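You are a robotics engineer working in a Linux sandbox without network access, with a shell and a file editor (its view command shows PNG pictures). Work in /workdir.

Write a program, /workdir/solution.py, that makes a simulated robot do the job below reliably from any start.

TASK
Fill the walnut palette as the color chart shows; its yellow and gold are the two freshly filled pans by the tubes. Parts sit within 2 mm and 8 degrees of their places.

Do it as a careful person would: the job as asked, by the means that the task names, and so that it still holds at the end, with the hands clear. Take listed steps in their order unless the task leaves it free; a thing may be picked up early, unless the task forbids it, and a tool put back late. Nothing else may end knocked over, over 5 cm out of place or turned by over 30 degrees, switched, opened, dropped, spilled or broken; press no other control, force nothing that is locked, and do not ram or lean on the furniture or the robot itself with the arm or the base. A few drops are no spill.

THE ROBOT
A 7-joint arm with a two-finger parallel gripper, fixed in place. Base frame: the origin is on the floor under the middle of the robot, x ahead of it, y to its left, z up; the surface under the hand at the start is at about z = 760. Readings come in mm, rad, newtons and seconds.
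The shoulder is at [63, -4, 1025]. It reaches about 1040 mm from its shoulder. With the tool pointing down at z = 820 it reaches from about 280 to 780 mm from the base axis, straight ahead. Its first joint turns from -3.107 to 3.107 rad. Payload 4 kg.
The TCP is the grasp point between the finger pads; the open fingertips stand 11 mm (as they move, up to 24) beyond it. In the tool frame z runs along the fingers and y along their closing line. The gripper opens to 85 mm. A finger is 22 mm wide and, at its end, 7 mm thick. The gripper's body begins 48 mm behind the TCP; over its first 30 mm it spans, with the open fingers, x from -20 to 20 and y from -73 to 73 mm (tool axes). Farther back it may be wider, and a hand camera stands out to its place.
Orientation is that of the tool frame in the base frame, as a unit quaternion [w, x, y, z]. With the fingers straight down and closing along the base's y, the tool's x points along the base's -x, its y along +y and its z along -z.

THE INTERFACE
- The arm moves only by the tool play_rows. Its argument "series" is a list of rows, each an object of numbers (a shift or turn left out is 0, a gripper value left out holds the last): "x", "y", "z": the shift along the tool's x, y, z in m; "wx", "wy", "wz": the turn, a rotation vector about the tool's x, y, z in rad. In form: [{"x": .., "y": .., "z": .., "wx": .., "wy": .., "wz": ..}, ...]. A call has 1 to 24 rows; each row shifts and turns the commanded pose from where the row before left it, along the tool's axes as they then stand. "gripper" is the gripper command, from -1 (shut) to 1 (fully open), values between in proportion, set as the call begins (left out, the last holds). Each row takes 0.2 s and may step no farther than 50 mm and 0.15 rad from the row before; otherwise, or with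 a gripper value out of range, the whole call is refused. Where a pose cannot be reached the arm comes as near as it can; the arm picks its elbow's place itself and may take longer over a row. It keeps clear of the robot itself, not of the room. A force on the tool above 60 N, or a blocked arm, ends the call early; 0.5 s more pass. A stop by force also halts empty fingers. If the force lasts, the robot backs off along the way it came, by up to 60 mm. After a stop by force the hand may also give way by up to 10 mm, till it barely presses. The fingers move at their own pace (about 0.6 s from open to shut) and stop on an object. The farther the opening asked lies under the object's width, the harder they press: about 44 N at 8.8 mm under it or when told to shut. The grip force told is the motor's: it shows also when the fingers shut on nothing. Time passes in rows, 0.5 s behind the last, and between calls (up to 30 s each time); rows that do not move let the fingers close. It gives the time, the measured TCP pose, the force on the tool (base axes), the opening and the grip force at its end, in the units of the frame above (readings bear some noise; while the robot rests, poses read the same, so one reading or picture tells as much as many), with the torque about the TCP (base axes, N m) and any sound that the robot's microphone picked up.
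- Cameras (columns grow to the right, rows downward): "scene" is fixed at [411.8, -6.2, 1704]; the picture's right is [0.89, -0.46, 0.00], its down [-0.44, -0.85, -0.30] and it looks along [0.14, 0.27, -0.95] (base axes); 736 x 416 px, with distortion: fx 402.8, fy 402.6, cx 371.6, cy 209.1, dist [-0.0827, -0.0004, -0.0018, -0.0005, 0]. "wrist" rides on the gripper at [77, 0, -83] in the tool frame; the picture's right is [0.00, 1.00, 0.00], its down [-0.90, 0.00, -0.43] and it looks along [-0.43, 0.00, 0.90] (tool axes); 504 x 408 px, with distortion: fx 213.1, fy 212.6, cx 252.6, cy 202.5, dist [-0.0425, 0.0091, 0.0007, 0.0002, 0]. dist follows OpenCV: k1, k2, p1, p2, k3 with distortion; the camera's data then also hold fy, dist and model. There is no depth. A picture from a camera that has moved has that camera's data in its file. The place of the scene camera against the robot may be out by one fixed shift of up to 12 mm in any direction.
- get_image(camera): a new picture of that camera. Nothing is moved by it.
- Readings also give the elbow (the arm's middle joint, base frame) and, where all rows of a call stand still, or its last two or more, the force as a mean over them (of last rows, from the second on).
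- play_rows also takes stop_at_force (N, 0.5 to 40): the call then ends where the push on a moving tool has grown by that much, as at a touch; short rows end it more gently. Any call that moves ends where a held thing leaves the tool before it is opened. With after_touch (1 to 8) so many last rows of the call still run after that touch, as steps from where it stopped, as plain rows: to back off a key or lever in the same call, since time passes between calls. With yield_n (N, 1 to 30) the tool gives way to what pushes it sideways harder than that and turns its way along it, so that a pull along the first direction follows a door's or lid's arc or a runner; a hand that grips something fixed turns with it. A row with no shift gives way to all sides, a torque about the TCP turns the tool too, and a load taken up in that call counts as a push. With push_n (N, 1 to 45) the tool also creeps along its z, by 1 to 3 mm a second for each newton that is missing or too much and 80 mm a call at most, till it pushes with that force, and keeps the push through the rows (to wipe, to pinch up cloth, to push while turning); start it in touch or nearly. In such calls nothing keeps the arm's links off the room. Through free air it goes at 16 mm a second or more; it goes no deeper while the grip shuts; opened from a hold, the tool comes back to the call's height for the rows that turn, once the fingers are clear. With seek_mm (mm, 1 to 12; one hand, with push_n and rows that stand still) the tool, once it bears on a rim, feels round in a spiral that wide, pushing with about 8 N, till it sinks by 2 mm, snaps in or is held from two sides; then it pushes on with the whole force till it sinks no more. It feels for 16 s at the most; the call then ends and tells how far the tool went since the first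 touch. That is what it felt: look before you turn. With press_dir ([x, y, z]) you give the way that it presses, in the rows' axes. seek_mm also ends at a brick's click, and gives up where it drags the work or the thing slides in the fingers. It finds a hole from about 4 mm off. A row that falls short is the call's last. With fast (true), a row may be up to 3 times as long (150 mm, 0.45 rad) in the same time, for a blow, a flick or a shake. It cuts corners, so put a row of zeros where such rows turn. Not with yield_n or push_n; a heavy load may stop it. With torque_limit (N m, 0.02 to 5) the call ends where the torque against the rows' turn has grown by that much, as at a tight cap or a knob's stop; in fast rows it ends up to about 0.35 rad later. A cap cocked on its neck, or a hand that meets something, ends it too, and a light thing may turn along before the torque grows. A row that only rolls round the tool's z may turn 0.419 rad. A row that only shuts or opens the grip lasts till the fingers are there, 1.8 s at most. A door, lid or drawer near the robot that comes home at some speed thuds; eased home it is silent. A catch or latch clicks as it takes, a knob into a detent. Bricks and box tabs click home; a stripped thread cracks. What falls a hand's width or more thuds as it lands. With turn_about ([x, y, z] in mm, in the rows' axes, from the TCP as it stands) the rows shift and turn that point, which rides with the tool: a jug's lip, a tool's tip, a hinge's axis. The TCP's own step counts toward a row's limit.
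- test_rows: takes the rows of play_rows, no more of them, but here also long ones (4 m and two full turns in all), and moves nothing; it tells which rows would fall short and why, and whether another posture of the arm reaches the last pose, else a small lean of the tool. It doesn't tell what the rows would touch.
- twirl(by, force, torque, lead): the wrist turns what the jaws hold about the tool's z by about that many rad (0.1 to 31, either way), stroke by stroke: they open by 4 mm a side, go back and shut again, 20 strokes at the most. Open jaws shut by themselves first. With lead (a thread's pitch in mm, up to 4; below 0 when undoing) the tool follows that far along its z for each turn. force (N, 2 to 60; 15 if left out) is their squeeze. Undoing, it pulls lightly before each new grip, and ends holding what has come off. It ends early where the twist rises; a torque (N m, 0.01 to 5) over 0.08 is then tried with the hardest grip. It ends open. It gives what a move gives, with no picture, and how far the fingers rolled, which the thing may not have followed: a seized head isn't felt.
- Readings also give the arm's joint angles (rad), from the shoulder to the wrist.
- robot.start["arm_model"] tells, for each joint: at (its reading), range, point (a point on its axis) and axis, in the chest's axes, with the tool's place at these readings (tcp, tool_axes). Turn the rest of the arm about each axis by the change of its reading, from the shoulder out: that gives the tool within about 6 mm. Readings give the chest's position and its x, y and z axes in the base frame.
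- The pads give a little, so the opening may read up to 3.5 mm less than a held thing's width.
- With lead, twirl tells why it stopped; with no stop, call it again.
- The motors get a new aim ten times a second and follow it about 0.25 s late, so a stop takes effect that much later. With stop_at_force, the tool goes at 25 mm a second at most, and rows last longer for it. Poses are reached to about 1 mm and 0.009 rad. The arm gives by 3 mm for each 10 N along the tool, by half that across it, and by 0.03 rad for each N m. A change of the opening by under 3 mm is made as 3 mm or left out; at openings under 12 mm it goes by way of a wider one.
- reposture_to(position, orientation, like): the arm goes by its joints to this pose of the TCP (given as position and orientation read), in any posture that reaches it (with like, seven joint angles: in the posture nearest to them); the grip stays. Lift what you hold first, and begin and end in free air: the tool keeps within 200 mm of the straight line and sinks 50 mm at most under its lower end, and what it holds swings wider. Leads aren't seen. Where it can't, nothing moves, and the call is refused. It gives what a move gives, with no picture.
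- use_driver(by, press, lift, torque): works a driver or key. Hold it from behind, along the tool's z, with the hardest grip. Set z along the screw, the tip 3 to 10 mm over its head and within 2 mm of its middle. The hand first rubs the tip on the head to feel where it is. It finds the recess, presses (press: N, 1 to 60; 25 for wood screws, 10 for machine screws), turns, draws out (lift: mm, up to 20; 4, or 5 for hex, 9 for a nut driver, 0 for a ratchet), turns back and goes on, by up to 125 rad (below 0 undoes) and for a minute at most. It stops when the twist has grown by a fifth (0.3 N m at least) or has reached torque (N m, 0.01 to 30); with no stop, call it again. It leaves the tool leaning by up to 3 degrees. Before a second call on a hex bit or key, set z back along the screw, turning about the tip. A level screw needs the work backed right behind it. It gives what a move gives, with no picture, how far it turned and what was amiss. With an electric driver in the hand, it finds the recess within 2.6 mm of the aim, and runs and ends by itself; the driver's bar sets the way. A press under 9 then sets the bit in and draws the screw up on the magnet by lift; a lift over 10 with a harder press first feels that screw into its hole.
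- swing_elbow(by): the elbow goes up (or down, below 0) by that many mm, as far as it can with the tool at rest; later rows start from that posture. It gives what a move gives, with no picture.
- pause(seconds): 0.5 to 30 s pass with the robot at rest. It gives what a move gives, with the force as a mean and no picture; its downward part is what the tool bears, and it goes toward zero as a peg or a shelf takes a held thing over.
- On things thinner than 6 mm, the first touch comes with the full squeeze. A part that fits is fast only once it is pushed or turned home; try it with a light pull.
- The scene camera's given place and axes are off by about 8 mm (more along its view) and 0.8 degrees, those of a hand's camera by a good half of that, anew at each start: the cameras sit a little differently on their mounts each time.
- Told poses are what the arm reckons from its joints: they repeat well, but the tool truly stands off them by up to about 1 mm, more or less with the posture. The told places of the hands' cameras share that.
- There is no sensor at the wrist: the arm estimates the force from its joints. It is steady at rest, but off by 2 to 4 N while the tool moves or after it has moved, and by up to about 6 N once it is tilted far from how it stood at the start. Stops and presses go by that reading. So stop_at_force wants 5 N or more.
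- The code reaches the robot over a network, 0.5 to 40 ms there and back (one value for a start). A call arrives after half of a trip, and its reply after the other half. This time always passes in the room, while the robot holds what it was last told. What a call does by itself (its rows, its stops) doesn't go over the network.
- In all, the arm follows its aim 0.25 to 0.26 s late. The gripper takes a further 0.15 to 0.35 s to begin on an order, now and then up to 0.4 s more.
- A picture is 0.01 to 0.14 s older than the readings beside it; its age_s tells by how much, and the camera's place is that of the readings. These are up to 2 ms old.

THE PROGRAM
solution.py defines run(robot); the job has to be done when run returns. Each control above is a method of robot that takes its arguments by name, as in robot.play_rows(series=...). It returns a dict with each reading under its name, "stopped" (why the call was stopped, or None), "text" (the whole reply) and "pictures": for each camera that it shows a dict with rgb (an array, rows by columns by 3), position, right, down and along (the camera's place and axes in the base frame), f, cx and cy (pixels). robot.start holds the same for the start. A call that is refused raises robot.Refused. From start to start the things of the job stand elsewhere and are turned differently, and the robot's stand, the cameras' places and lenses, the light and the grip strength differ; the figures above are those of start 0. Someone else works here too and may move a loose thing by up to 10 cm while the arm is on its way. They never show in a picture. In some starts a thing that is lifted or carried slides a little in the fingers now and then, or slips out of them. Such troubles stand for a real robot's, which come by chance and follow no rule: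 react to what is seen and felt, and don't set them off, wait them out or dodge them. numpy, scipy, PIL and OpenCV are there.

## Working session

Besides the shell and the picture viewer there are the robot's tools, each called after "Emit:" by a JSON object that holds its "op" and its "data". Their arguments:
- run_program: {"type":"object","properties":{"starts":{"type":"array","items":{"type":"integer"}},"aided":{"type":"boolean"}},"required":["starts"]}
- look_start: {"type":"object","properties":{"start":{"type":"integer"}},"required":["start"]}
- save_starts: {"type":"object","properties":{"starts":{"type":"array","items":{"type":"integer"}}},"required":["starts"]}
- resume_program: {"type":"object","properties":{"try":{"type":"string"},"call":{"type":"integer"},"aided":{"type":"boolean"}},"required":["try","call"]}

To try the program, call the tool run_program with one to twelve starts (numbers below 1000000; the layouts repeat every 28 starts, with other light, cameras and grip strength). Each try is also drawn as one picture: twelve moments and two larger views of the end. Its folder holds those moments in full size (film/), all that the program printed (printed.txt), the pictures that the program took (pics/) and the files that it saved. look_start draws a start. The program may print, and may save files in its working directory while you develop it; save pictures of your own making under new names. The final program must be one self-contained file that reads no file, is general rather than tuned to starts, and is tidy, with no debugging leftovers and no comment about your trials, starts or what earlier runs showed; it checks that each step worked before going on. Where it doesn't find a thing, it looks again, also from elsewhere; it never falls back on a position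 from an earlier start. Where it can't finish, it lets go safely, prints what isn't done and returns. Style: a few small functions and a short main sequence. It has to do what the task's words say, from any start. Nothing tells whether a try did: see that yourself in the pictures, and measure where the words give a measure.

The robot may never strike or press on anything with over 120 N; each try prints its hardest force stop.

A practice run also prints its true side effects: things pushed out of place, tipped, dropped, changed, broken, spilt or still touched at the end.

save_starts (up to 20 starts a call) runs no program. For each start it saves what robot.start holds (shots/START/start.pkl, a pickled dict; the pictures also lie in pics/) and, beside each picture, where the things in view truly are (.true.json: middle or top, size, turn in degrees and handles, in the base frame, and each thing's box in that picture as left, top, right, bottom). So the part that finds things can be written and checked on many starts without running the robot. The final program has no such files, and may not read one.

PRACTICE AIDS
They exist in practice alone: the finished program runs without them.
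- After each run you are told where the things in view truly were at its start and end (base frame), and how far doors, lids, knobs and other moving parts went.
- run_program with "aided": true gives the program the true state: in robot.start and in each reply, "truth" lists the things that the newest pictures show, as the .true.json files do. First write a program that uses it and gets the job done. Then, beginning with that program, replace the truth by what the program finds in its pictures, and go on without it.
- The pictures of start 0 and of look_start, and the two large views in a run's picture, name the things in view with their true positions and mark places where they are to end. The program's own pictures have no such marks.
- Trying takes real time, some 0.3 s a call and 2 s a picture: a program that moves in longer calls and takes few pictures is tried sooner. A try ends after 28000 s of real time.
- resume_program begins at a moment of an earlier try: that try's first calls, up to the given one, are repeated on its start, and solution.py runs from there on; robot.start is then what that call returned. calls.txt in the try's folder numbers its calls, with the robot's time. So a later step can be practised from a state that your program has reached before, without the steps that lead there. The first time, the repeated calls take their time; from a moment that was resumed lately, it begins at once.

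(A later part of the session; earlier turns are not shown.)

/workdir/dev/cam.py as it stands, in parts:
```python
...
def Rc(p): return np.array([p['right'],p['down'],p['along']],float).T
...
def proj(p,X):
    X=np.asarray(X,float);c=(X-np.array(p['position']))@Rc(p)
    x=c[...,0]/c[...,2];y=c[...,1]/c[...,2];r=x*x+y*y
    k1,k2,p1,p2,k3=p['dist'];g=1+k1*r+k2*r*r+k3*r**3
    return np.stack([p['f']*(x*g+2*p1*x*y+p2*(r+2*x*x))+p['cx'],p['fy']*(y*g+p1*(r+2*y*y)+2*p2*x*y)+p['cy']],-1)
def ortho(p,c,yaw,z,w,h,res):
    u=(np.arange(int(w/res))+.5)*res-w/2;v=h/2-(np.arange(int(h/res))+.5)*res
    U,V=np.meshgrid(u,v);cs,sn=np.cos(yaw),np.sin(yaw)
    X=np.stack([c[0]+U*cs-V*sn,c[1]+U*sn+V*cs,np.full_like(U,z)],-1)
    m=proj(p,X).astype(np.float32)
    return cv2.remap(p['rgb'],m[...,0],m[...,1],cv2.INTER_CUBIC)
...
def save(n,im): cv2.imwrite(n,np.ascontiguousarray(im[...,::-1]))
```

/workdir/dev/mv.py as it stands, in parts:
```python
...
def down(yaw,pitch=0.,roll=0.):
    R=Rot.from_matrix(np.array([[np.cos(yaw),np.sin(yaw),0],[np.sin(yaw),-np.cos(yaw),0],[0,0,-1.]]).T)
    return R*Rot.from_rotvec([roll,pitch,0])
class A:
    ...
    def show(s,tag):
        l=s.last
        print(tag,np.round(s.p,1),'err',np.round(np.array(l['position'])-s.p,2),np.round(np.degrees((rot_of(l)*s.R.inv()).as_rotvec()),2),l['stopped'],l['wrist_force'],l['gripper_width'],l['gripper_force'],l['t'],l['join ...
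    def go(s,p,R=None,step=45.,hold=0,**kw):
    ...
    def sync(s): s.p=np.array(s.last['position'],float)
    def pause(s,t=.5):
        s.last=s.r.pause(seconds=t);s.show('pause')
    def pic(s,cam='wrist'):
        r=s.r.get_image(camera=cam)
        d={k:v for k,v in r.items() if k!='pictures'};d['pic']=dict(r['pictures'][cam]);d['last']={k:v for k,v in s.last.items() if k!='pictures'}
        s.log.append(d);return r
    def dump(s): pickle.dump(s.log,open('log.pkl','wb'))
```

View /tmp/a.png

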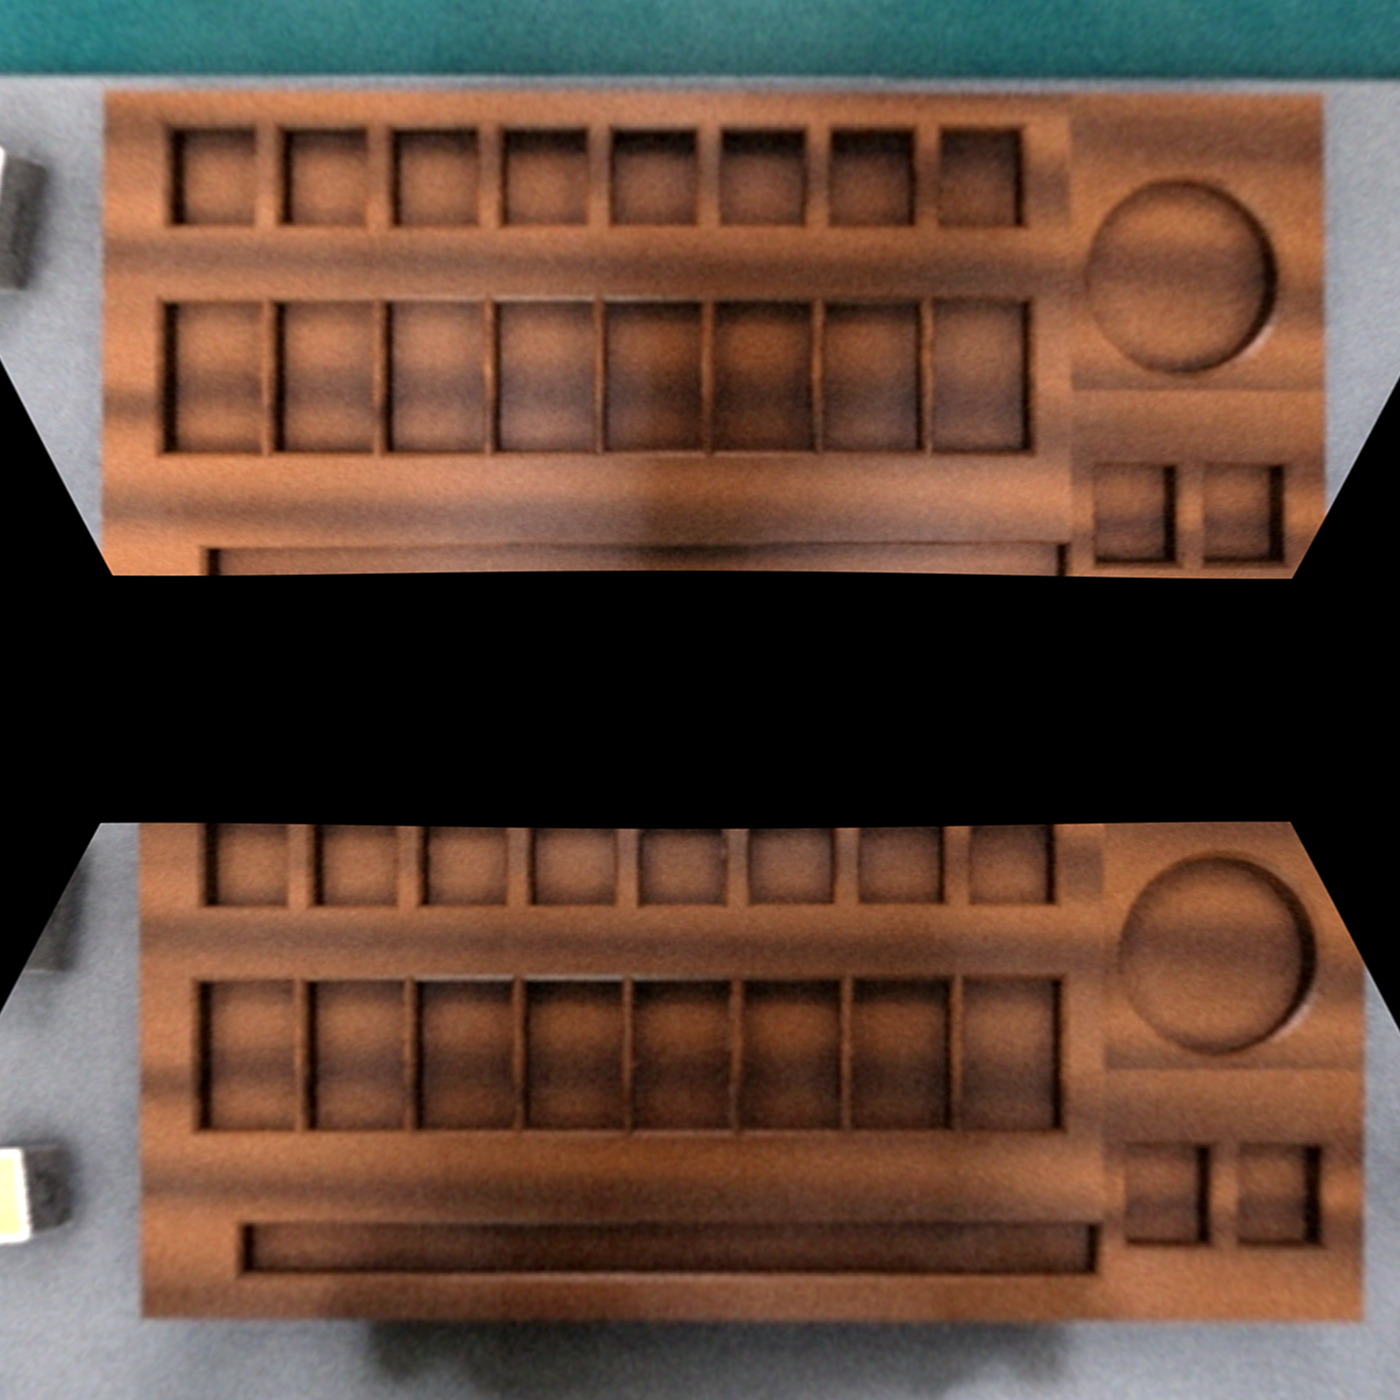

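```bash
cd /workdir/dev; cat > ba0.py <<'EOF'
from cam import *
import sys
from scipy.optimize import least_squares
from scipy.ndimage import map_coordinates, gaussian_filter1d
L=pickle.load(open('../runs/005_start0/log.pkl','rb'))
ms=[];
for l in L[:-1]:
    p=l['pic'];w,x,y,z=l['last']['orientation'];R=Rot.from_quat([x,y,z,w]).as_matrix()
    ms.append(np.r_[R.T@(p['position']-l['last']['position']),Rot.from_matrix(R.T@Rc(p)).as_euler('zyx',degrees=True)])
ms=np.array(ms);print(ms.mean(0),ms.std(0))
V=[L[i]['pic'] for i in [0]+list(range(2,16))]
names='W H u0 pitch vh vw hw hl ww wl ub vb pb ud vd rd g0 g1 vg gw'.split()
g0=np.array([244,106,-100.4,22,36.2,-3.8,17.3,20.2,20.3,31.2,84,-31.6,22,93.7,16.3,19.2,-101.8,70.4,-38.9,10.2])
def model(g):
    W,H,u0,pt,vh,vw,hw,hl,ww,wl,ub,vb,pb,ud,vd,rd,ga,gb,vg,gw=g
    P=[];N=[];T=[]
    def rect(u,v,w,h,nu,nv,t):
        for s in (-1,1):
            for k in np.linspace(-1,1,nv+2)[1:-1]: P.append((u+s*w/2,v+k*h/2));N.append((s,0));T.append(t)
            for k in np.linspace(-1,1,nu+2)[1:-1]: P.append((u+k*w/2,v+s*h/2));N.append((0,s));T.append(t)
    rect(0,0,W,H,30,14,0)
    for k in range(8): rect(u0+k*pt,vh,hw,hl,2,2,1);rect(u0+k*pt,vw,ww,wl,2,3,2)
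    for k in range(2): rect(ub+k*pb,vb,hw,hl,2,2,1)
    rect((ga+gb)/2,vg,gb-ga,gw,20,1,3)
    for a in np.arange(16)*np.pi/8: P.append((ud+rd*np.cos(a),vd+rd*np.sin(a)));N.append((np.cos(a),np.sin(a)));T.append(4)
    return np.array(P),np.array(N,float),np.array(T)
def cam(p,m,d):
    q=dict(p);R=Rc(p);U,_,Vt=np.linalg.svd(R);R=U@Vt
    q['position']=p['position']+R@m[:3]+d[:3];R=Rot.from_rotvec(d[3:]).as_matrix()@R@Rot.from_rotvec(m[3:6]).as_matrix()
    q['right'],q['down'],q['along']=R.T;q['f']=p['f']*(1+m[6]);q['fy']=p['fy']*(1+m[6]);q['cx']=p['cx']+m[7];q['cy']=p['cy']+m[8];q['dist']=p['dist']+np.array([m[9],0,0,0,0]);return q
def world(P,pose):
    c,s=np.cos(pose[3]),np.sin(pose[3]);return np.stack([pose[0]+P[...,0]*c-P[...,1]*s,pose[1]+P[...,0]*s+P[...,1]*c,np.full(P.shape[:-1],pose[2])],-1)
def measure(q,P,N,T,pose,rng):
    s=np.arange(-rng-1,rng+1.01,.1);t=np.linspace(-2,2,9);Tn=np.c_[-N[:,1],N[:,0]]
    G=P[:,None,None]+N[:,None,None]*s[None,:,None,None]+Tn[:,None,None]*t[None,None,:,None]
    uv=proj(q,world(G,pose));im=q['rgb'].astype(float)
    ok=(uv[...,0].min((1,2))>2)&(uv[...,0].max((1,2))<501)&(uv[...,1].min((1,2))>2)&(uv[...,1].max((1,2))<238)
    f=lambda a:map_coordinates(a,[uv[...,1],uv[...,0]],order=3,mode='nearest').mean(2)
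    a=f(im[...,0]);b=f(im[...,2]-im[...,0])
    pr=np.where((T==0)[:,None],b,a);d=gaussian_filter1d(pr,2,axis=1,order=1)[:,10:-10];k=d.argmax(1);ok&=(k>0)&(k<d.shape[1]-1)
    cp=np.array(q['position']);cw=world(P,pose);nw=world(P+N,pose)-cw
    ok&=~((T==0)&(((cp-cw)*nw).sum(1)>-3))
    st=d.max(1);ok&=st>.6
    off=s[10:-10][k];X=P+N*off[:,None]
    return ok,proj(q,world(X,pose)),st
n=len(V);x=np.r_[np.zeros(10),515.7+6,313.7+2,782,np.radians(-45),g0,np.zeros(6*n)]
def un(x): return x[:10],x[10:14],x[14:34],x[34:].reshape(-1,6)
# coarse: outer edges
for it,rng in enumerate([9,6,3,1.5,1,.8,.8]):
    m,pose,g,D=un(x);P,N,T=model(g)
    obs=[]
    for p,d in zip(V,D):
        ok,uv,st=measure(cam(p,m,d),P,N,T,pose,rng)
        if rng>2: ok&=T==0
        obs.append((ok,uv[ok]))
    def res(x,split=False):
        m,pose,g,D=un(x);P,N,T=model(g);r=[]
        for p,d,(ok,uv) in zip(V,D,obs):
            q=cam(p,m,d);a=proj(q,world(P[ok],pose));tt=proj(q,world(P[ok]+np.c_[-N[ok,1],N[ok,0]],pose))-a;nn=np.c_[tt[:,1],-tt[:,0]];nn/=np.linalg.norm(nn,axis=1)[:,None]
            r.append(((uv-a)*nn).sum(1)/.5)
        if split:return r
        return np.concatenate(r+[(D/np.array([.3,.3,.3,.001,.001,.001])).ravel()*.7,(g-g0)/(3 if rng<2 else .5),m/np.array([10,10,10,.02,.02,.02]+([.01,2,2,.01] if len(sys.argv)>1 else [1e-5,1e-3,1e-3,1e-5])),[(pose[2]-782)/3]])
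    x=least_squares(res,x,loss='soft_l1',x_scale='jac',max_nfev=15).x
    m,pose,g,D=un(x);r=np.concatenate(res(x,True));print(rng,len(r),np.median(abs(r))*.5,np.round(m,4),np.round(pose,3))
print({k:round(float(v),2) for k,v in zip(names,g)});print(np.round(D*[1,1,1,57.3,57.3,57.3],2))
pickle.dump((m,pose,g,D),open('ba0.pkl','wb'))
ims=[ortho(cam(p,m,d),pose[:2],pose[3],pose[2],260,120,.2).astype(float) for p,d in zip(V,D)]
EOF
time python3 ba0.py; python3 ba0.py 1 | tail -17 | head -3
```

```text
[ 7.66862563e+01  6.30595007e-02 -8.22530446e+01  9.00619492e+01
 -2.55040446e+01  4.54449937e-02] [0.4790692  0.50407479 0.12480489 0.04936834 0.06200099 0.05897693]
9 666 0.2606727462348056 [-0.474  -0.0431  0.3043 -0.0069 -0.0025 -0.0062  0.      0.     -0.
  0.    ] [ 5.20022e+02  3.11970e+02  7.81874e+02 -7.81000e-01]
6 682 0.25113020566986466 [-0.5352  0.1114  0.5645 -0.0082 -0.0029 -0.0065  0.      0.      0.
  0.    ] [ 5.19903e+02  3.11840e+02  7.81879e+02 -7.81000e-01]
3 681 0.1549079087753602 [-1.8191  0.7577  1.6135 -0.006  -0.0076 -0.0029  0.     -0.     -0.
 -0.    ] [519.533 308.25  781.205  -0.786]
1.5 2131 0.23891678476901304 [-1.7545  1.1502  0.9941 -0.0051 -0.0077 -0.0034  0.     -0.     -0.
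  0.    ] [519.584 308.299 780.974  -0.785]
1 2610 0.2801731067107973 [-1.6784  0.8979  1.7112 -0.0046 -0.0084 -0.003   0.     -0.     -0.
  0.    ] [519.661 308.267 780.171  -0.785]
0.8 2752 0.27138465003076107 [-1.6757  0.9319  1.6306 -0.0045 -0.0085 -0.0029  0.     -0.     -0.
  0.    ] [519.654 308.271 780.244  -0.786]
0.8 2834 0.28156857945926783 [-1.6985  0.9425  1.498  -0.0049 -0.0083 -0.003   0.     -0.     -0.
 -0.    ] [519.622 308.297 780.31   -0.785]
{'W': 245.38, 'H': 111.0, 'u0': -101.04, 'pitch': 21.98, 'vh': 38.01, 'vw': -2.19, 'hw': 17.65, 'hl': 19.92, 'ww': 20.31, 'wl': 30.93, 'ub': 83.84, 'vb': -29.76, 'pb': 21.96, 'ud': 93.53, 'vd': 17.98, 'rd': 19.75, 'g0': -102.46, 'g1': 70.26, 'vg': -40.78, 'gw': 10.91}
[[ 0.2   0.01 -0.04  0.01 -0.01 -0.01]
 [-0.13  0.07 -0.05  0.05 -0.08  0.  ]
 [-0.03  0.17  0.28 -0.03 -0.01  0.12]
 [ 0.04 -0.2   0.28 -0.01 -0.    0.03]
 [-0.04 -0.04  0.12 -0.01 -0.02 -0.03]
 [-0.    0.05  0.01  0.03 -0.01  0.05]
 [-0.01 -0.01 -0.14 -0.   -0.03  0.01]
 [-0.05  0.07 -0.09  0.02 -0.03 -0.02]
 [-0.09 -0.13 -0.01  0.04 -0.01  0.03]
 [ 0.15 -0.17 -0.1   0.07  0.03 -0.04]
 [-0.03  0.2   0.15 -0.05  0.   -0.07]
 [ 0.03 -0.02 -0.24  0.01 -0.08 -0.02]
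 [-0.01 -0.06  0.05 -0.01  0.01  0.01]
 [-0.13  0.05  0.13  0.02  0.01 -0.03]
 [ 0.13  0.01 -0.32 -0.   -0.01 -0.01]]
  3.4000e-03 -8.0720e-01  1.1700e-01  2.0000e-04] [519.619 308.366 780.1    -0.786]
{'W': 245.02, 'H': 110.81, 'u0': -100.89, 'pitch': 21.96, 'vh': 37.98, 'vw': -2.19, 'hw': 17.62, 'hl': 19.89, 'ww': 20.26, 'wl': 30.93, 'ub': 83.75, 'vb': -29.78, 'pb': 21.94, 'ud': 93.41, 'vd': 17.93, 'rd': 19.69, 'g0': -102.11, 'g1': 70.19, 'vg': -39.13, 'gw': 7.7}
[[ 3.800e-01 -1.000e-01  2.000e-02  1.000e-02 -1.000e-02  0.000e+00]
real	0m32.301s
user	0m38.233s
sys	0m0.775s
```

```bash
cd /workdir/dev; cat >> ba0.py <<'EOF'
W=[]
for p,d in zip(V,D):
    q=dict(cam(p,m,d));w=np.zeros((408,504,3),np.float32);w[4:236,4:-4]=1;q['rgb']=w
    o=ortho(q,pose[:2],pose[3],pose[2],260,120,.2);U,Vv=np.meshgrid(np.arange(1300)*.2-130,60-np.arange(600)*.2);X=world(np.stack([U,Vv],-1),pose)
    dd=X-q['position'];W.append((o>.99)*np.exp(-(np.hypot(dd[...,0],dd[...,1])/60)**2)[...,None]/dd[...,2:]**2)
M=sum(a*b for a,b in zip(ims,W))/(sum(W)+1e-30);M=np.clip(M*1.8,0,255).astype(np.uint8)
M2=M.copy();P,N,T=model(g)
for p_ in P: cv2.circle(M2,(int((p_[0]+130)*5),int((60-p_[1])*5)),1,(0,255,0),-1)
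save('/tmp/a.png',np.vstack([M,M2]))
for l in L[:-1]:
    p=l['pic'];R=Rc(p)@Rot.from_euler('zyx',[90,-25.5,0],degrees=True).as_matrix().T
    w,x,y,z=l['last']['orientation']
    print(np.round(p['position']-R@[77,0,-82.3]-l['last']['position'],2),np.round(np.degrees((Rot.from_matrix(R)*Rot.from_quat([x,y,z,w]).inv()).as_rotvec()),2))
EOF
python3 ba0.py | tail -25
```

```text
[-0.88  0.09  0.01] [-0.02  0.11 -0.09]
[-0.85  0.17  0.01] [-0.02  0.1  -0.11]
[-0.75 -0.03 -0.32] [-0.01  0.06 -0.06]
[-0.51  0.11 -0.13] [ 0.    0.07 -0.13]
[-0.56  0.17 -0.11] [ 0.1   0.1  -0.06]
[-0.75 -0.01 -0.12] [-0.    0.17 -0.  ]
[-1.08 -0.38 -0.3 ] [ 0.04  0.11 -0.14]
[-0.9  -0.13 -0.04] [ 0.02  0.03 -0.14]
[-1.08 -0.02 -0.02] [0.02 0.04 0.04]
[-1.06  0.29 -0.16] [ 0.05  0.1  -0.1 ]
[-1.21  0.15  0.25] [ 0.04  0.09 -0.07]
[-1.07  0.02 -0.31] [-0.03  0.07 -0.03]
[-1.1   0.06  0.05] [ 0.03  0.06 -0.11]
[-0.6   0.27 -0.21] [ 0.1   0.04 -0.08]
[-0.68  0.18  0.1 ] [ 0.07  0.1  -0.06]
[-0.82  0.03  0.3 ] [ 0.03  0.14 -0.06]
[-0.62  0.32  0.06] [ 0.04 -0.02 -0.03]
[-0.64  0.42 -0.02] [ 0.04 -0.01 -0.02]
[-0.63  0.32 -0.03] [ 0.04 -0.02 -0.03]
[-0.63  0.42 -0.03] [ 0.04 -0.02 -0.02]
[-0.53  0.42 -0.03] [ 0.04 -0.02 -0.02]
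[-0.63  0.32 -0.03] [ 0.04 -0.02 -0.03]
[-0.63  0.42 -0.03] [ 0.04 -0.02 -0.02]
[-0.63  0.42 -0.03] [ 0.04 -0.02 -0.02]
[-0.63  0.32 -0.03] [ 0.04 -0.02 -0.03]
```

View /tmp/a.png

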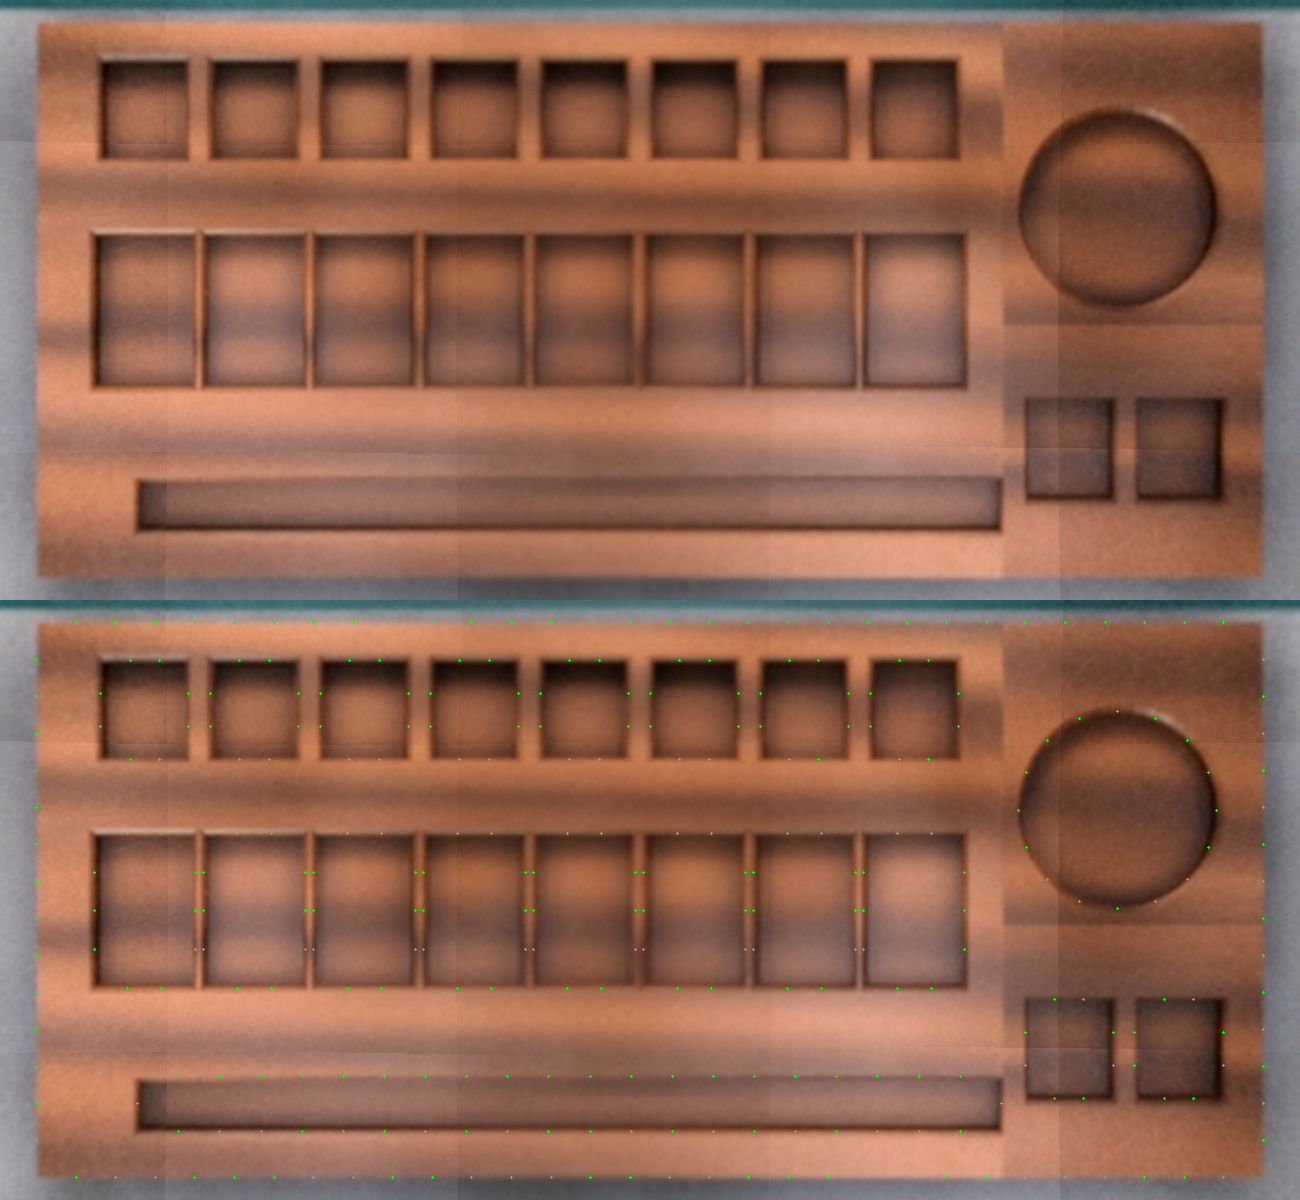

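```bash
cd /workdir; cat dev/mv.py > solution.py; cat >> solution.py <<'EOF'
def run(robot):
    a=A(robot)
    c=np.array([519.6,308.3,0]);th=np.radians(-45);u=np.array([np.cos(th),np.sin(th),0]);v=np.array([-u[1],u[0],0])
    a.go(c+Z*950,down(np.radians(135)))
    a.go(c+Z*900,down(np.radians(45)))
    yaw=th
    R=down(yaw)
    def g(p,R=None,**k):
        a.go(p,R,**k);a.pic();a.log[-1]['cmd']=(a.p.copy(),a.R.as_matrix())
    p0=c-u*35-v*2.2
    g(p0+Z*830,R,gripper=-.15)
    g(p0+Z*818)
    for d in [(.3,0,0),(.3,0,0),(-.3,0,0),(-.3,0,0),(0,.3,0),(0,.3,0),(0,-.6,0),(0,0,-4),(0,0,-4),(0,0,8),(0,0,-8),(0,0,8)]:
        g(a.p+np.array(d))
    # crimson pan
    q=np.array([611,173,0.]);yw=np.radians(48-90)
    x=np.array([np.cos(yw),np.sin(yw),0])
    a.go(a.p+Z*10)
    g(q-x*60+Z*812,down(yw))
    g(q+Z*812)
    g(q+Z*794)
    g(a.p,gripper=-.55)
    g(q+Z*825)
    t=c+u*(-101+44)-v*2.2
    g(t+Z*825,R)
    g(t+Z*813)
    a.go(t+Z*800,step=1.5,stop_at_force=5);a.pause();a.pic()
    a.sync()
    g(a.p,gripper=-.15)
    g(a.p+Z*20)
    a.dump()
EOF
```

```text
(no output)
```

Emit:
{"op": "run_program", "data": {"starts": [0]}}

```text
start 0: the program ran to its end; ended at 32 s after 52 calls; force stops 0; side effects: none; picture: runs/006_start0/film.png
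truly, at the start (base frame, mm): arylide yellow deep half pan middle [545.0, 505.0, 765.0], turned 105.0 degrees; quinacridone gold half pan middle [515.0, 466.0, 765.0], turned 61.0 degrees; scarlet half pan middle [700.0, 229.0, 769.0], turned -119.0 degrees; rose half pan middle [335.0, 410.0, 771.0], turned 125.0 degrees; violet half pan middle [742.0, 139.0, 771.0], turned 20.0 degrees; cobalt half pan middle [583.0, 141.0, 771.0], turned 5.0 degrees; olive half pan middle [360.0, 530.0, 771.0], turned 64.0 degrees; slate half pan middle [348.0, 323.0, 771.0], turned 146.0 degrees; lemon whole pan middle [689.0, 84.0, 771.0], turned -77.0 degrees; orange whole pan middle [398.0, 476.0, 771.0], turned 42.0 degrees; crimson whole pan middle [611.0, 173.0, 771.0], turned 48.0 degrees; prussian whole pan middle [307.0, 474.0, 771.0], turned 38.0 degrees; turquoise whole pan middle [596.0, 94.0, 771.0], turned 37.0 degrees; emerald whole pan middle [303.0, 352.0, 771.0], turned -37.0 degrees; chestnut whole pan middle [430.0, 444.0, 771.0], turned 36.0 degrees; black whole pan middle [643.0, 141.0, 771.0], turned 54.0 degrees
truly, at the end (base frame, mm): arylide yellow deep half pan middle [545.0, 505.0, 765.0], turned 105.0 degrees; quinacridone gold half pan middle [515.0, 466.0, 765.0], turned 61.0 degrees; scarlet half pan middle [700.0, 229.0, 769.0], turned -119.0 degrees; rose half pan middle [335.0, 410.0, 771.0], turned 125.0 degrees; violet half pan middle [742.0, 139.0, 771.0], turned 20.0 degrees; cobalt half pan middle [583.0, 141.0, 771.0], turned 5.0 degrees; slate half pan middle [348.0, 323.0, 771.0], turned 146.0 degrees; lemon whole pan middle [689.0, 84.0, 771.0], turned -77.0 degrees; orange whole pan middle [398.0, 476.0, 771.0], turned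 42.0 degrees; crimson whole pan middle [478.0, 347.0, 782.0], turned 45.0 degrees; prussian whole pan middle [307.0, 474.0, 771.0], turned 38.0 degrees; turquoise whole pan middle [596.0, 94.0, 771.0], turned 37.0 degrees; emerald whole pan middle [302.0, 352.0, 771.0], turned -37.0 degrees; chestnut whole pan middle [430.0, 444.0, 771.0], turned 36.0 degrees; black whole pan middle [643.0, 141.0, 771.0], turned 54.0 degrees; buff half pan middle [385.0, 399.0, 771.0], turned 51.0 degrees
[-0.3, 0.1, 0.1] 36.5 0.1 15.3 [1.094, 0.925, 0.831, 1.477, -0.738, 1.072, -0.885]
go [493.3 331.5 818. ] err [-0.2  -0.59  0.3 ] [ 0.11 -0.04  0.08] None [-0.9, 0.7, -1.2] 36.5 0.1 16.1 [1.098, 0.911, 0.836, 1.473, -0.73, 1.084, -0.89]
go [493.3 331.5 810. ] err [-0.2  -0.09  0.6 ] [ 0.11 -0.04  0.08] None [-1.8, -0.5, -0.4] 36.5 0.0 16.9 [1.105, 0.93, 0.848, 1.478, -0.754, 1.079, -0.874]
go [493.3 331.5 818. ] err [-0.3  -0.39  0.  ] [ 0.11 -0.04  0.08] None [-1.0, -0.6, 0.3] 36.5 0.0 17.6 [1.107, 0.918, 0.853, 1.475, -0.744, 1.091, -0.881]
go [493.3 331.5 828. ] err [-0.6  -0.69  0.5 ] [ 0.11 -0.04  0.08] None [-0.6, 1.0, -0.8] 36.5 0.0 18.4 [1.108, 0.902, 0.86, 1.468, -0.73, 1.11, -0.89]
go [566.4 213.1 812. ] err [-0.31 -0.25 -0.4 ] [ 0.19  0.17 -0.09] None [-0.6, 1.7, 0.0] 36.5 0.0 19.8 [0.831, 0.927, 0.824, 1.457, -0.733, 1.084, -0.592]
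go [611. 173. 812.] err [ 0.3  0.2 -0.5] [ 0.08  0.21 -0.2 ] None [-0.2, 0.3, -0.9] 36.5 0.1 20.7 [0.7, 0.974, 0.808, 1.332, -0.721, 1.14, -0.55]
go [611. 173. 794.] err [ 0.2 -1.3  0.4] [ 0.04  0.11 -0.2 ] None [0.2, 1.0, 0.6] 36.5 0.1 21.5 [0.695, 0.995, 0.792, 1.347, -0.735, 1.101, -0.538]
go [611. 173. 794.] err [ 0.2 -0.2  0.5] [ 0.04  0.11 -0.2 ] None [0.1, 1.5, 0.6] 30.1 40.3 22.7 [0.695, 0.995, 0.792, 1.346, -0.735, 1.101, -0.539]
go [611. 173. 825.] err [0.2 0.3 0.2] [ 0.   0.  -0.2] None [-0.6, 1.5, 0.6] 30.1 39.4 23.5 [0.702, 0.951, 0.81, 1.325, -0.7, 1.155, -0.564]
go [477.7 347.  825. ] err [-0.44  0.15 -0.1 ] [-0.17  0.19  0.33] None [-0.8, 1.0, 0.5] 30.1 40.1 25.1 [1.154, 0.909, 0.866, 1.473, -0.735, 1.108, -0.925]
go [477.7 347.  813. ] err [-0.34 -0.95  0.5 ] [0.19 0.17 0.23] None [-0.4, 1.8, 0.9] 30.1 40.3 25.9 [1.147, 0.922, 0.85, 1.489, -0.75, 1.079, -0.909]
go [477.7 347.  800. ] err [ 0.56 -0.35  5.6 ] [0.15 0.06 0.23] stopped in row 9: the force on the tool changed by as much as was asked; the commanded pose now lies on the row's line, as far along as the tool got [-0.6, -0.4, 0.8] 30.1 39.7 28.2 [1.141, 0.934, 0.841, 1.489, -0.757, 1.065, -0.908]
pause [477.7 347.  800. ] err [ 0.56 -0.35  5.6 ] [0.15 0.06 0.23] None [-0.7, -0.6, 0.7] 30.1 39.7 29.2 [1.141, 0.934, 0.841, 1.489, -0.757, 1.065, -0.908]
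go [478.3 346.7 805.6] err [-0.3  0.  -0.2] [0.15 0.06 0.23] None [-0.8, -0.4, 1.1] 36.5 0.0 30.7 [1.141, 0.932, 0.841, 1.491, -0.757, 1.065, -0.908]
go [478.3 346.7 825.6] err [-0.7 -0.4 -0.3] [0.15 0.06 0.23] None [0.7, 0.3, -0.1] 36.5 0.1 31.5 [1.148, 0.902, 0.855, 1.48, -0.731, 1.098, -0.923]
```

```bash
cd /workdir/dev; cat > e1.py <<'EOF'
src=open('ba0.py').read()
exec(src[:src.index('n=len(V)')])
m,pose,g,D=pickle.load(open('ba0.pkl','rb'))
L=pickle.load(open('../runs/006_start0/log.pkl','rb'))
P,N,T=model(g)
MR=Rot.from_euler('zyx',[90,-25.5,0],degrees=True).as_matrix()
np.set_printoptions(suppress=True,linewidth=200)
for l in L:
    if 'cmd' not in l: continue
    p=l['pic'];R=Rc(p)@MR.T;tc=p['position']-R@[77,0,-82.3];cp,cR=l['cmd']
    d=np.zeros(3);zero=np.zeros(3)
    for it in range(3):
        ok,uv,st=measure(cam(p,m,np.r_[d,zero]),P,N,T,pose,1.)
        def res(d):
            q=cam(p,m,np.r_[d,zero]);a=proj(q,world(P[ok],pose));tt=proj(q,world(P[ok]+np.c_[-N[ok,1],N[ok,0]],pose))-a;nn=np.c_[tt[:,1],-tt[:,0]];nn/=np.linalg.norm(nn,axis=1)[:,None]
            return ((uv[ok]-a)*nn).sum(1)/.3
        if ok.sum()>20:d=least_squares(res,d,loss='soft_l1').x
    print(np.round(cp,1),'read-cmd',np.round(l['last']['position']-cp,2),'cam-cmd',np.round(tc-cp,2),'seen-cam',np.round(d,2),'seen-cmd',np.round(d+tc-cp,2),np.round(np.degrees(Rot.from_matrix(R@cR.T).as_rotvec()),2),ok.sum())
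ims=[cv2.resize(L[i]['pic']['rgb'][y:y+160,152:352],None,fx=3.3,fy=3.3,interpolation=cv2.INTER_CUBIC) for i,y in((14,60),(16,160),(17,160),(20,160),(21,160),(23,160))]
save('/tmp/a.png',np.vstack([np.hstack(ims[:3]),np.hstack(ims[3:])]))
EOF
python3 e1.py
```

```text
[ 7.66862563e+01  6.30595007e-02 -8.22530446e+01  9.00619492e+01
 -2.55040446e+01  4.54449937e-02] [0.4790692  0.50407479 0.12480489 0.04936834 0.06200099 0.05897693]
[493.3 331.5 830. ] read-cmd [-0.5   0.11  0.7 ] cam-cmd [-1.27  0.45  0.44] seen-cam [ 0.01  0.13 -0.11] seen-cmd [-1.26  0.58  0.33] [0.1  0.05 0.06] 161
[493.3 331.5 818. ] read-cmd [ 1.   -0.89 -0.2 ] cam-cmd [ 0.07 -0.64  0.04] seen-cam [ 0.02  0.06 -0.36] seen-cmd [ 0.09 -0.59 -0.32] [ 0.05  0.08 -0.02] 142
[493.6 331.5 818. ] read-cmd [ 0.4  -0.39  0.4 ] cam-cmd [-0.43 -0.3   0.46] seen-cam [ 0.04  0.05 -0.32] seen-cmd [-0.39 -0.25  0.14] [0.11 0.05 0.01] 142
[493.9 331.5 818. ] read-cmd [ 0.1  -0.39  0.4 ] cam-cmd [-0.73 -0.3   0.46] seen-cam [ 0.05  0.03 -0.37] seen-cmd [-0.67 -0.26  0.09] [0.11 0.05 0.01] 143
[493.6 331.5 818. ] read-cmd [ 0.4  -0.39  0.3 ] cam-cmd [-0.43 -0.3   0.36] seen-cam [ 0.03  0.04 -0.29] seen-cmd [-0.4  -0.27  0.07] [0.1  0.06 0.01] 143
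[493.3 331.5 818. ] read-cmd [ 0.7  -0.39  0.3 ] cam-cmd [-0.13 -0.3   0.46] seen-cam [ 0.05  0.03 -0.36] seen-cmd [-0.08 -0.28  0.1 ] [0.1  0.06 0.01] 144
[493.3 331.8 818. ] read-cmd [-0.3  -0.09  0.4 ] cam-cmd [-1.05  0.1   0.16] seen-cam [-0.03 -0.16 -0.13] seen-cmd [-1.09 -0.07  0.03] [0.11 0.06 0.03] 143
[493.3 332.1 818. ] read-cmd [-0.1  -0.49  0.6 ] cam-cmd [-0.94 -0.28  0.27] seen-cam [-0.03 -0.13 -0.08] seen-cmd [-0.97 -0.41  0.19] [0.12 0.06 0.01] 145
[493.3 331.5 818. ] read-cmd [-0.2   0.11  0.5 ] cam-cmd [-0.94  0.21  0.17] seen-cam [-0.03 -0.05 -0.09] seen-cmd [-0.97  0.16  0.09] [0.12 0.06 0.01] 144
[493.3 331.5 814. ] read-cmd [ 0.6  -0.59  0.3 ] cam-cmd [-0.07 -0.39  0.08] seen-cam [ 0.04 -0.08 -0.25] seen-cmd [-0.04 -0.47 -0.17] [ 0.1   0.1  -0.01] 141
[493.3 331.5 810. ] read-cmd [ 0.4  -0.59  0.7 ] cam-cmd [-0.14 -0.4   0.67] seen-cam [-0.06  0.03 -0.27] seen-cmd [-0.21 -0.37  0.4 ] [0.11 0.07 0.01] 137
[493.3 331.5 818. ] read-cmd [-0.2  -0.59  0.3 ] cam-cmd [-0.81 -0.28  0.46] seen-cam [ 0.07 -0.12 -0.34] seen-cmd [-0.74 -0.4   0.12] [0.13 0.04 0.01] 144
[493.3 331.5 810. ] read-cmd [-0.2  -0.09  0.6 ] cam-cmd [-1.01 -0.02  0.39] seen-cam [ 0.08 -0.01 -0.11] seen-cmd [-0.93 -0.04  0.28] [0.11 0.1  0.03] 135
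[493.3 331.5 818. ] read-cmd [-0.3  -0.39  0.  ] cam-cmd [-1.02 -0.41  0.24] seen-cam [ 0.09  0.05 -0.35] seen-cmd [-0.93 -0.35 -0.11] [0.12 0.03 0.03] 145
[566.4 213.1 812. ] read-cmd [-0.31 -0.25 -0.4 ] cam-cmd [-1.07 -0.46 -0.21] seen-cam [0. 0. 0.] seen-cmd [-1.07 -0.46 -0.21] [ 0.16  0.25 -0.24] 16
[611. 173. 812.] read-cmd [ 0.3  0.2 -0.5] cam-cmd [-0.87 -0.06 -0.14] seen-cam [0. 0. 0.] seen-cmd [-0.87 -0.06 -0.14] [ 0.09  0.28 -0.28] 0
[611. 173. 794.] read-cmd [ 0.2 -1.3  0.4] cam-cmd [-0.73 -1.1   0.48] seen-cam [0. 0. 0.] seen-cmd [-0.73 -1.1   0.48] [ 0.04  0.14 -0.32] 0
[611. 173. 794.] read-cmd [ 0.2 -0.2  0.5] cam-cmd [-0.72 -0.09  0.46] seen-cam [0. 0. 0.] seen-cmd [-0.72 -0.09  0.46] [ 0.03  0.13 -0.33] 0
[611. 173. 825.] read-cmd [0.2 0.3 0.2] cam-cmd [-0.61  0.69  0.59] seen-cam [0. 0. 0.] seen-cmd [-0.61  0.69  0.59] [ 0.06  0.04 -0.28] 0
[477.7 347.  825. ] read-cmd [-0.44  0.15 -0.1 ] cam-cmd [-1.53  0.75 -0.17] seen-cam [ 0.3  -0.52  0.05] seen-cmd [-1.23  0.23 -0.12] [-0.04  0.18  0.2 ] 154
[477.7 347.  813. ] read-cmd [-0.34 -0.95  0.5 ] cam-cmd [-1.1  -0.81  0.34] seen-cam [ 0.09 -0.15 -0.14] seen-cmd [-1.01 -0.96  0.19] [0.18 0.16 0.08] 139
[478.3 346.7 805.6] read-cmd [-0.3  0.  -0.2] cam-cmd [-0.93  0.38 -0.12] seen-cam [ 0.   -0.16 -0.27] seen-cmd [-0.93  0.22 -0.38] [0.15 0.14 0.09] 136
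[478.3 346.7 825.6] read-cmd [-0.7 -0.4 -0.3] cam-cmd [-1.28 -0.08 -0.24] seen-cam [-0.09 -0.16 -0.13] seen-cmd [-1.36 -0.25 -0.36] [0.17 0.1  0.09] 159
```

View /tmp/a.png

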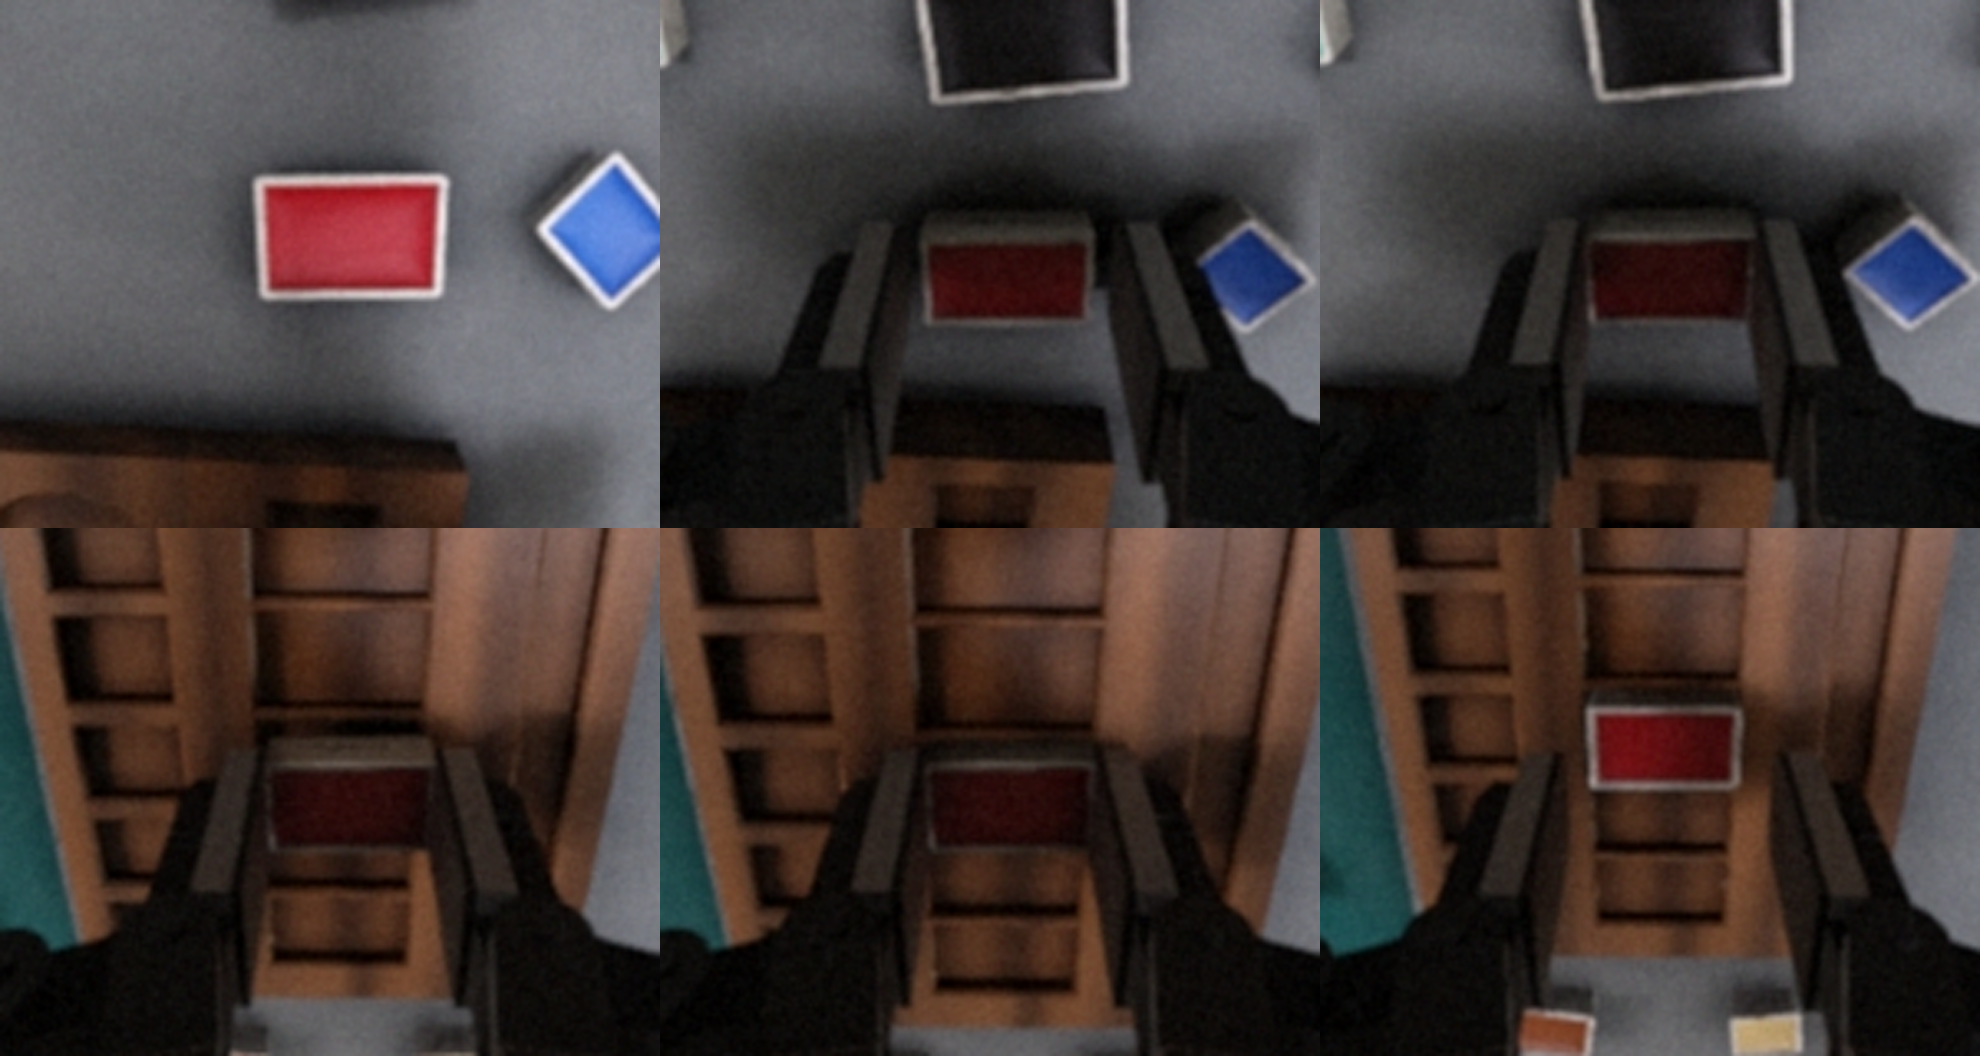

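```bash
cd /workdir; tail -14 runs/006_start0/calls.txt; cat dev/mv.py > solution.py; cat >> solution.py <<'EOF'
def run(robot):
    a=A(robot)
    c=np.array([519.6,308.3,0]);th=np.radians(-45);u=np.array([np.cos(th),np.sin(th),0]);v=np.array([-u[1],u[0],0])
    R=down(th);t=c+u*(-101+44)-v*2.2
    a.p=t+Z*813;a.R=R
    def g(p,R=None,**k):
        a.go(p,R,**k);a.pic();a.log[-1]['cmd']=(a.p.copy(),a.R.as_matrix())
    t=t+np.array([.8,-.2,0])
    for d in [u*k for k in (-1.8,-1.3,-.8,.8,1.3,1.8)]+[v*k for k in (-1.8,-1.3,-.8,.8,1.3,1.8)]:
        g(t+d+Z*812)
        g(t+d+Z*804,step=1.5,stop_at_force=5)
        a.p[2]=a.last['position'][2]
        a.go(t+d+Z*814)
    for d in (u*1.8,v*1.8,-u*1.5-v*1.5):
        g(t+d+Z*812)
        a.last=robot.play_rows(series=[dict(x=0.)]*2,push_n=6,seek_mm=3);print(a.last['text'].split('\n')[-2:]);a.show('seek');a.pic();a.log[-1]['cmd']=(a.p.copy(),a.R.as_matrix())
        a.sync()
        a.go(a.p+Z*9)
    a.dump()
EOF
```

```text
39 22.7 s get_image
40 23.5 s play_rows
41 23.5 s get_image
42 25.1 s play_rows
43 25.2 s get_image
44 25.9 s play_rows
45 25.9 s get_image
46 28.2 s play_rows
47 29.2 s pause
48 29.3 s get_image
49 30.7 s play_rows
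50 30.7 s get_image
51 31.5 s play_rows
52 31.5 s get_image
```

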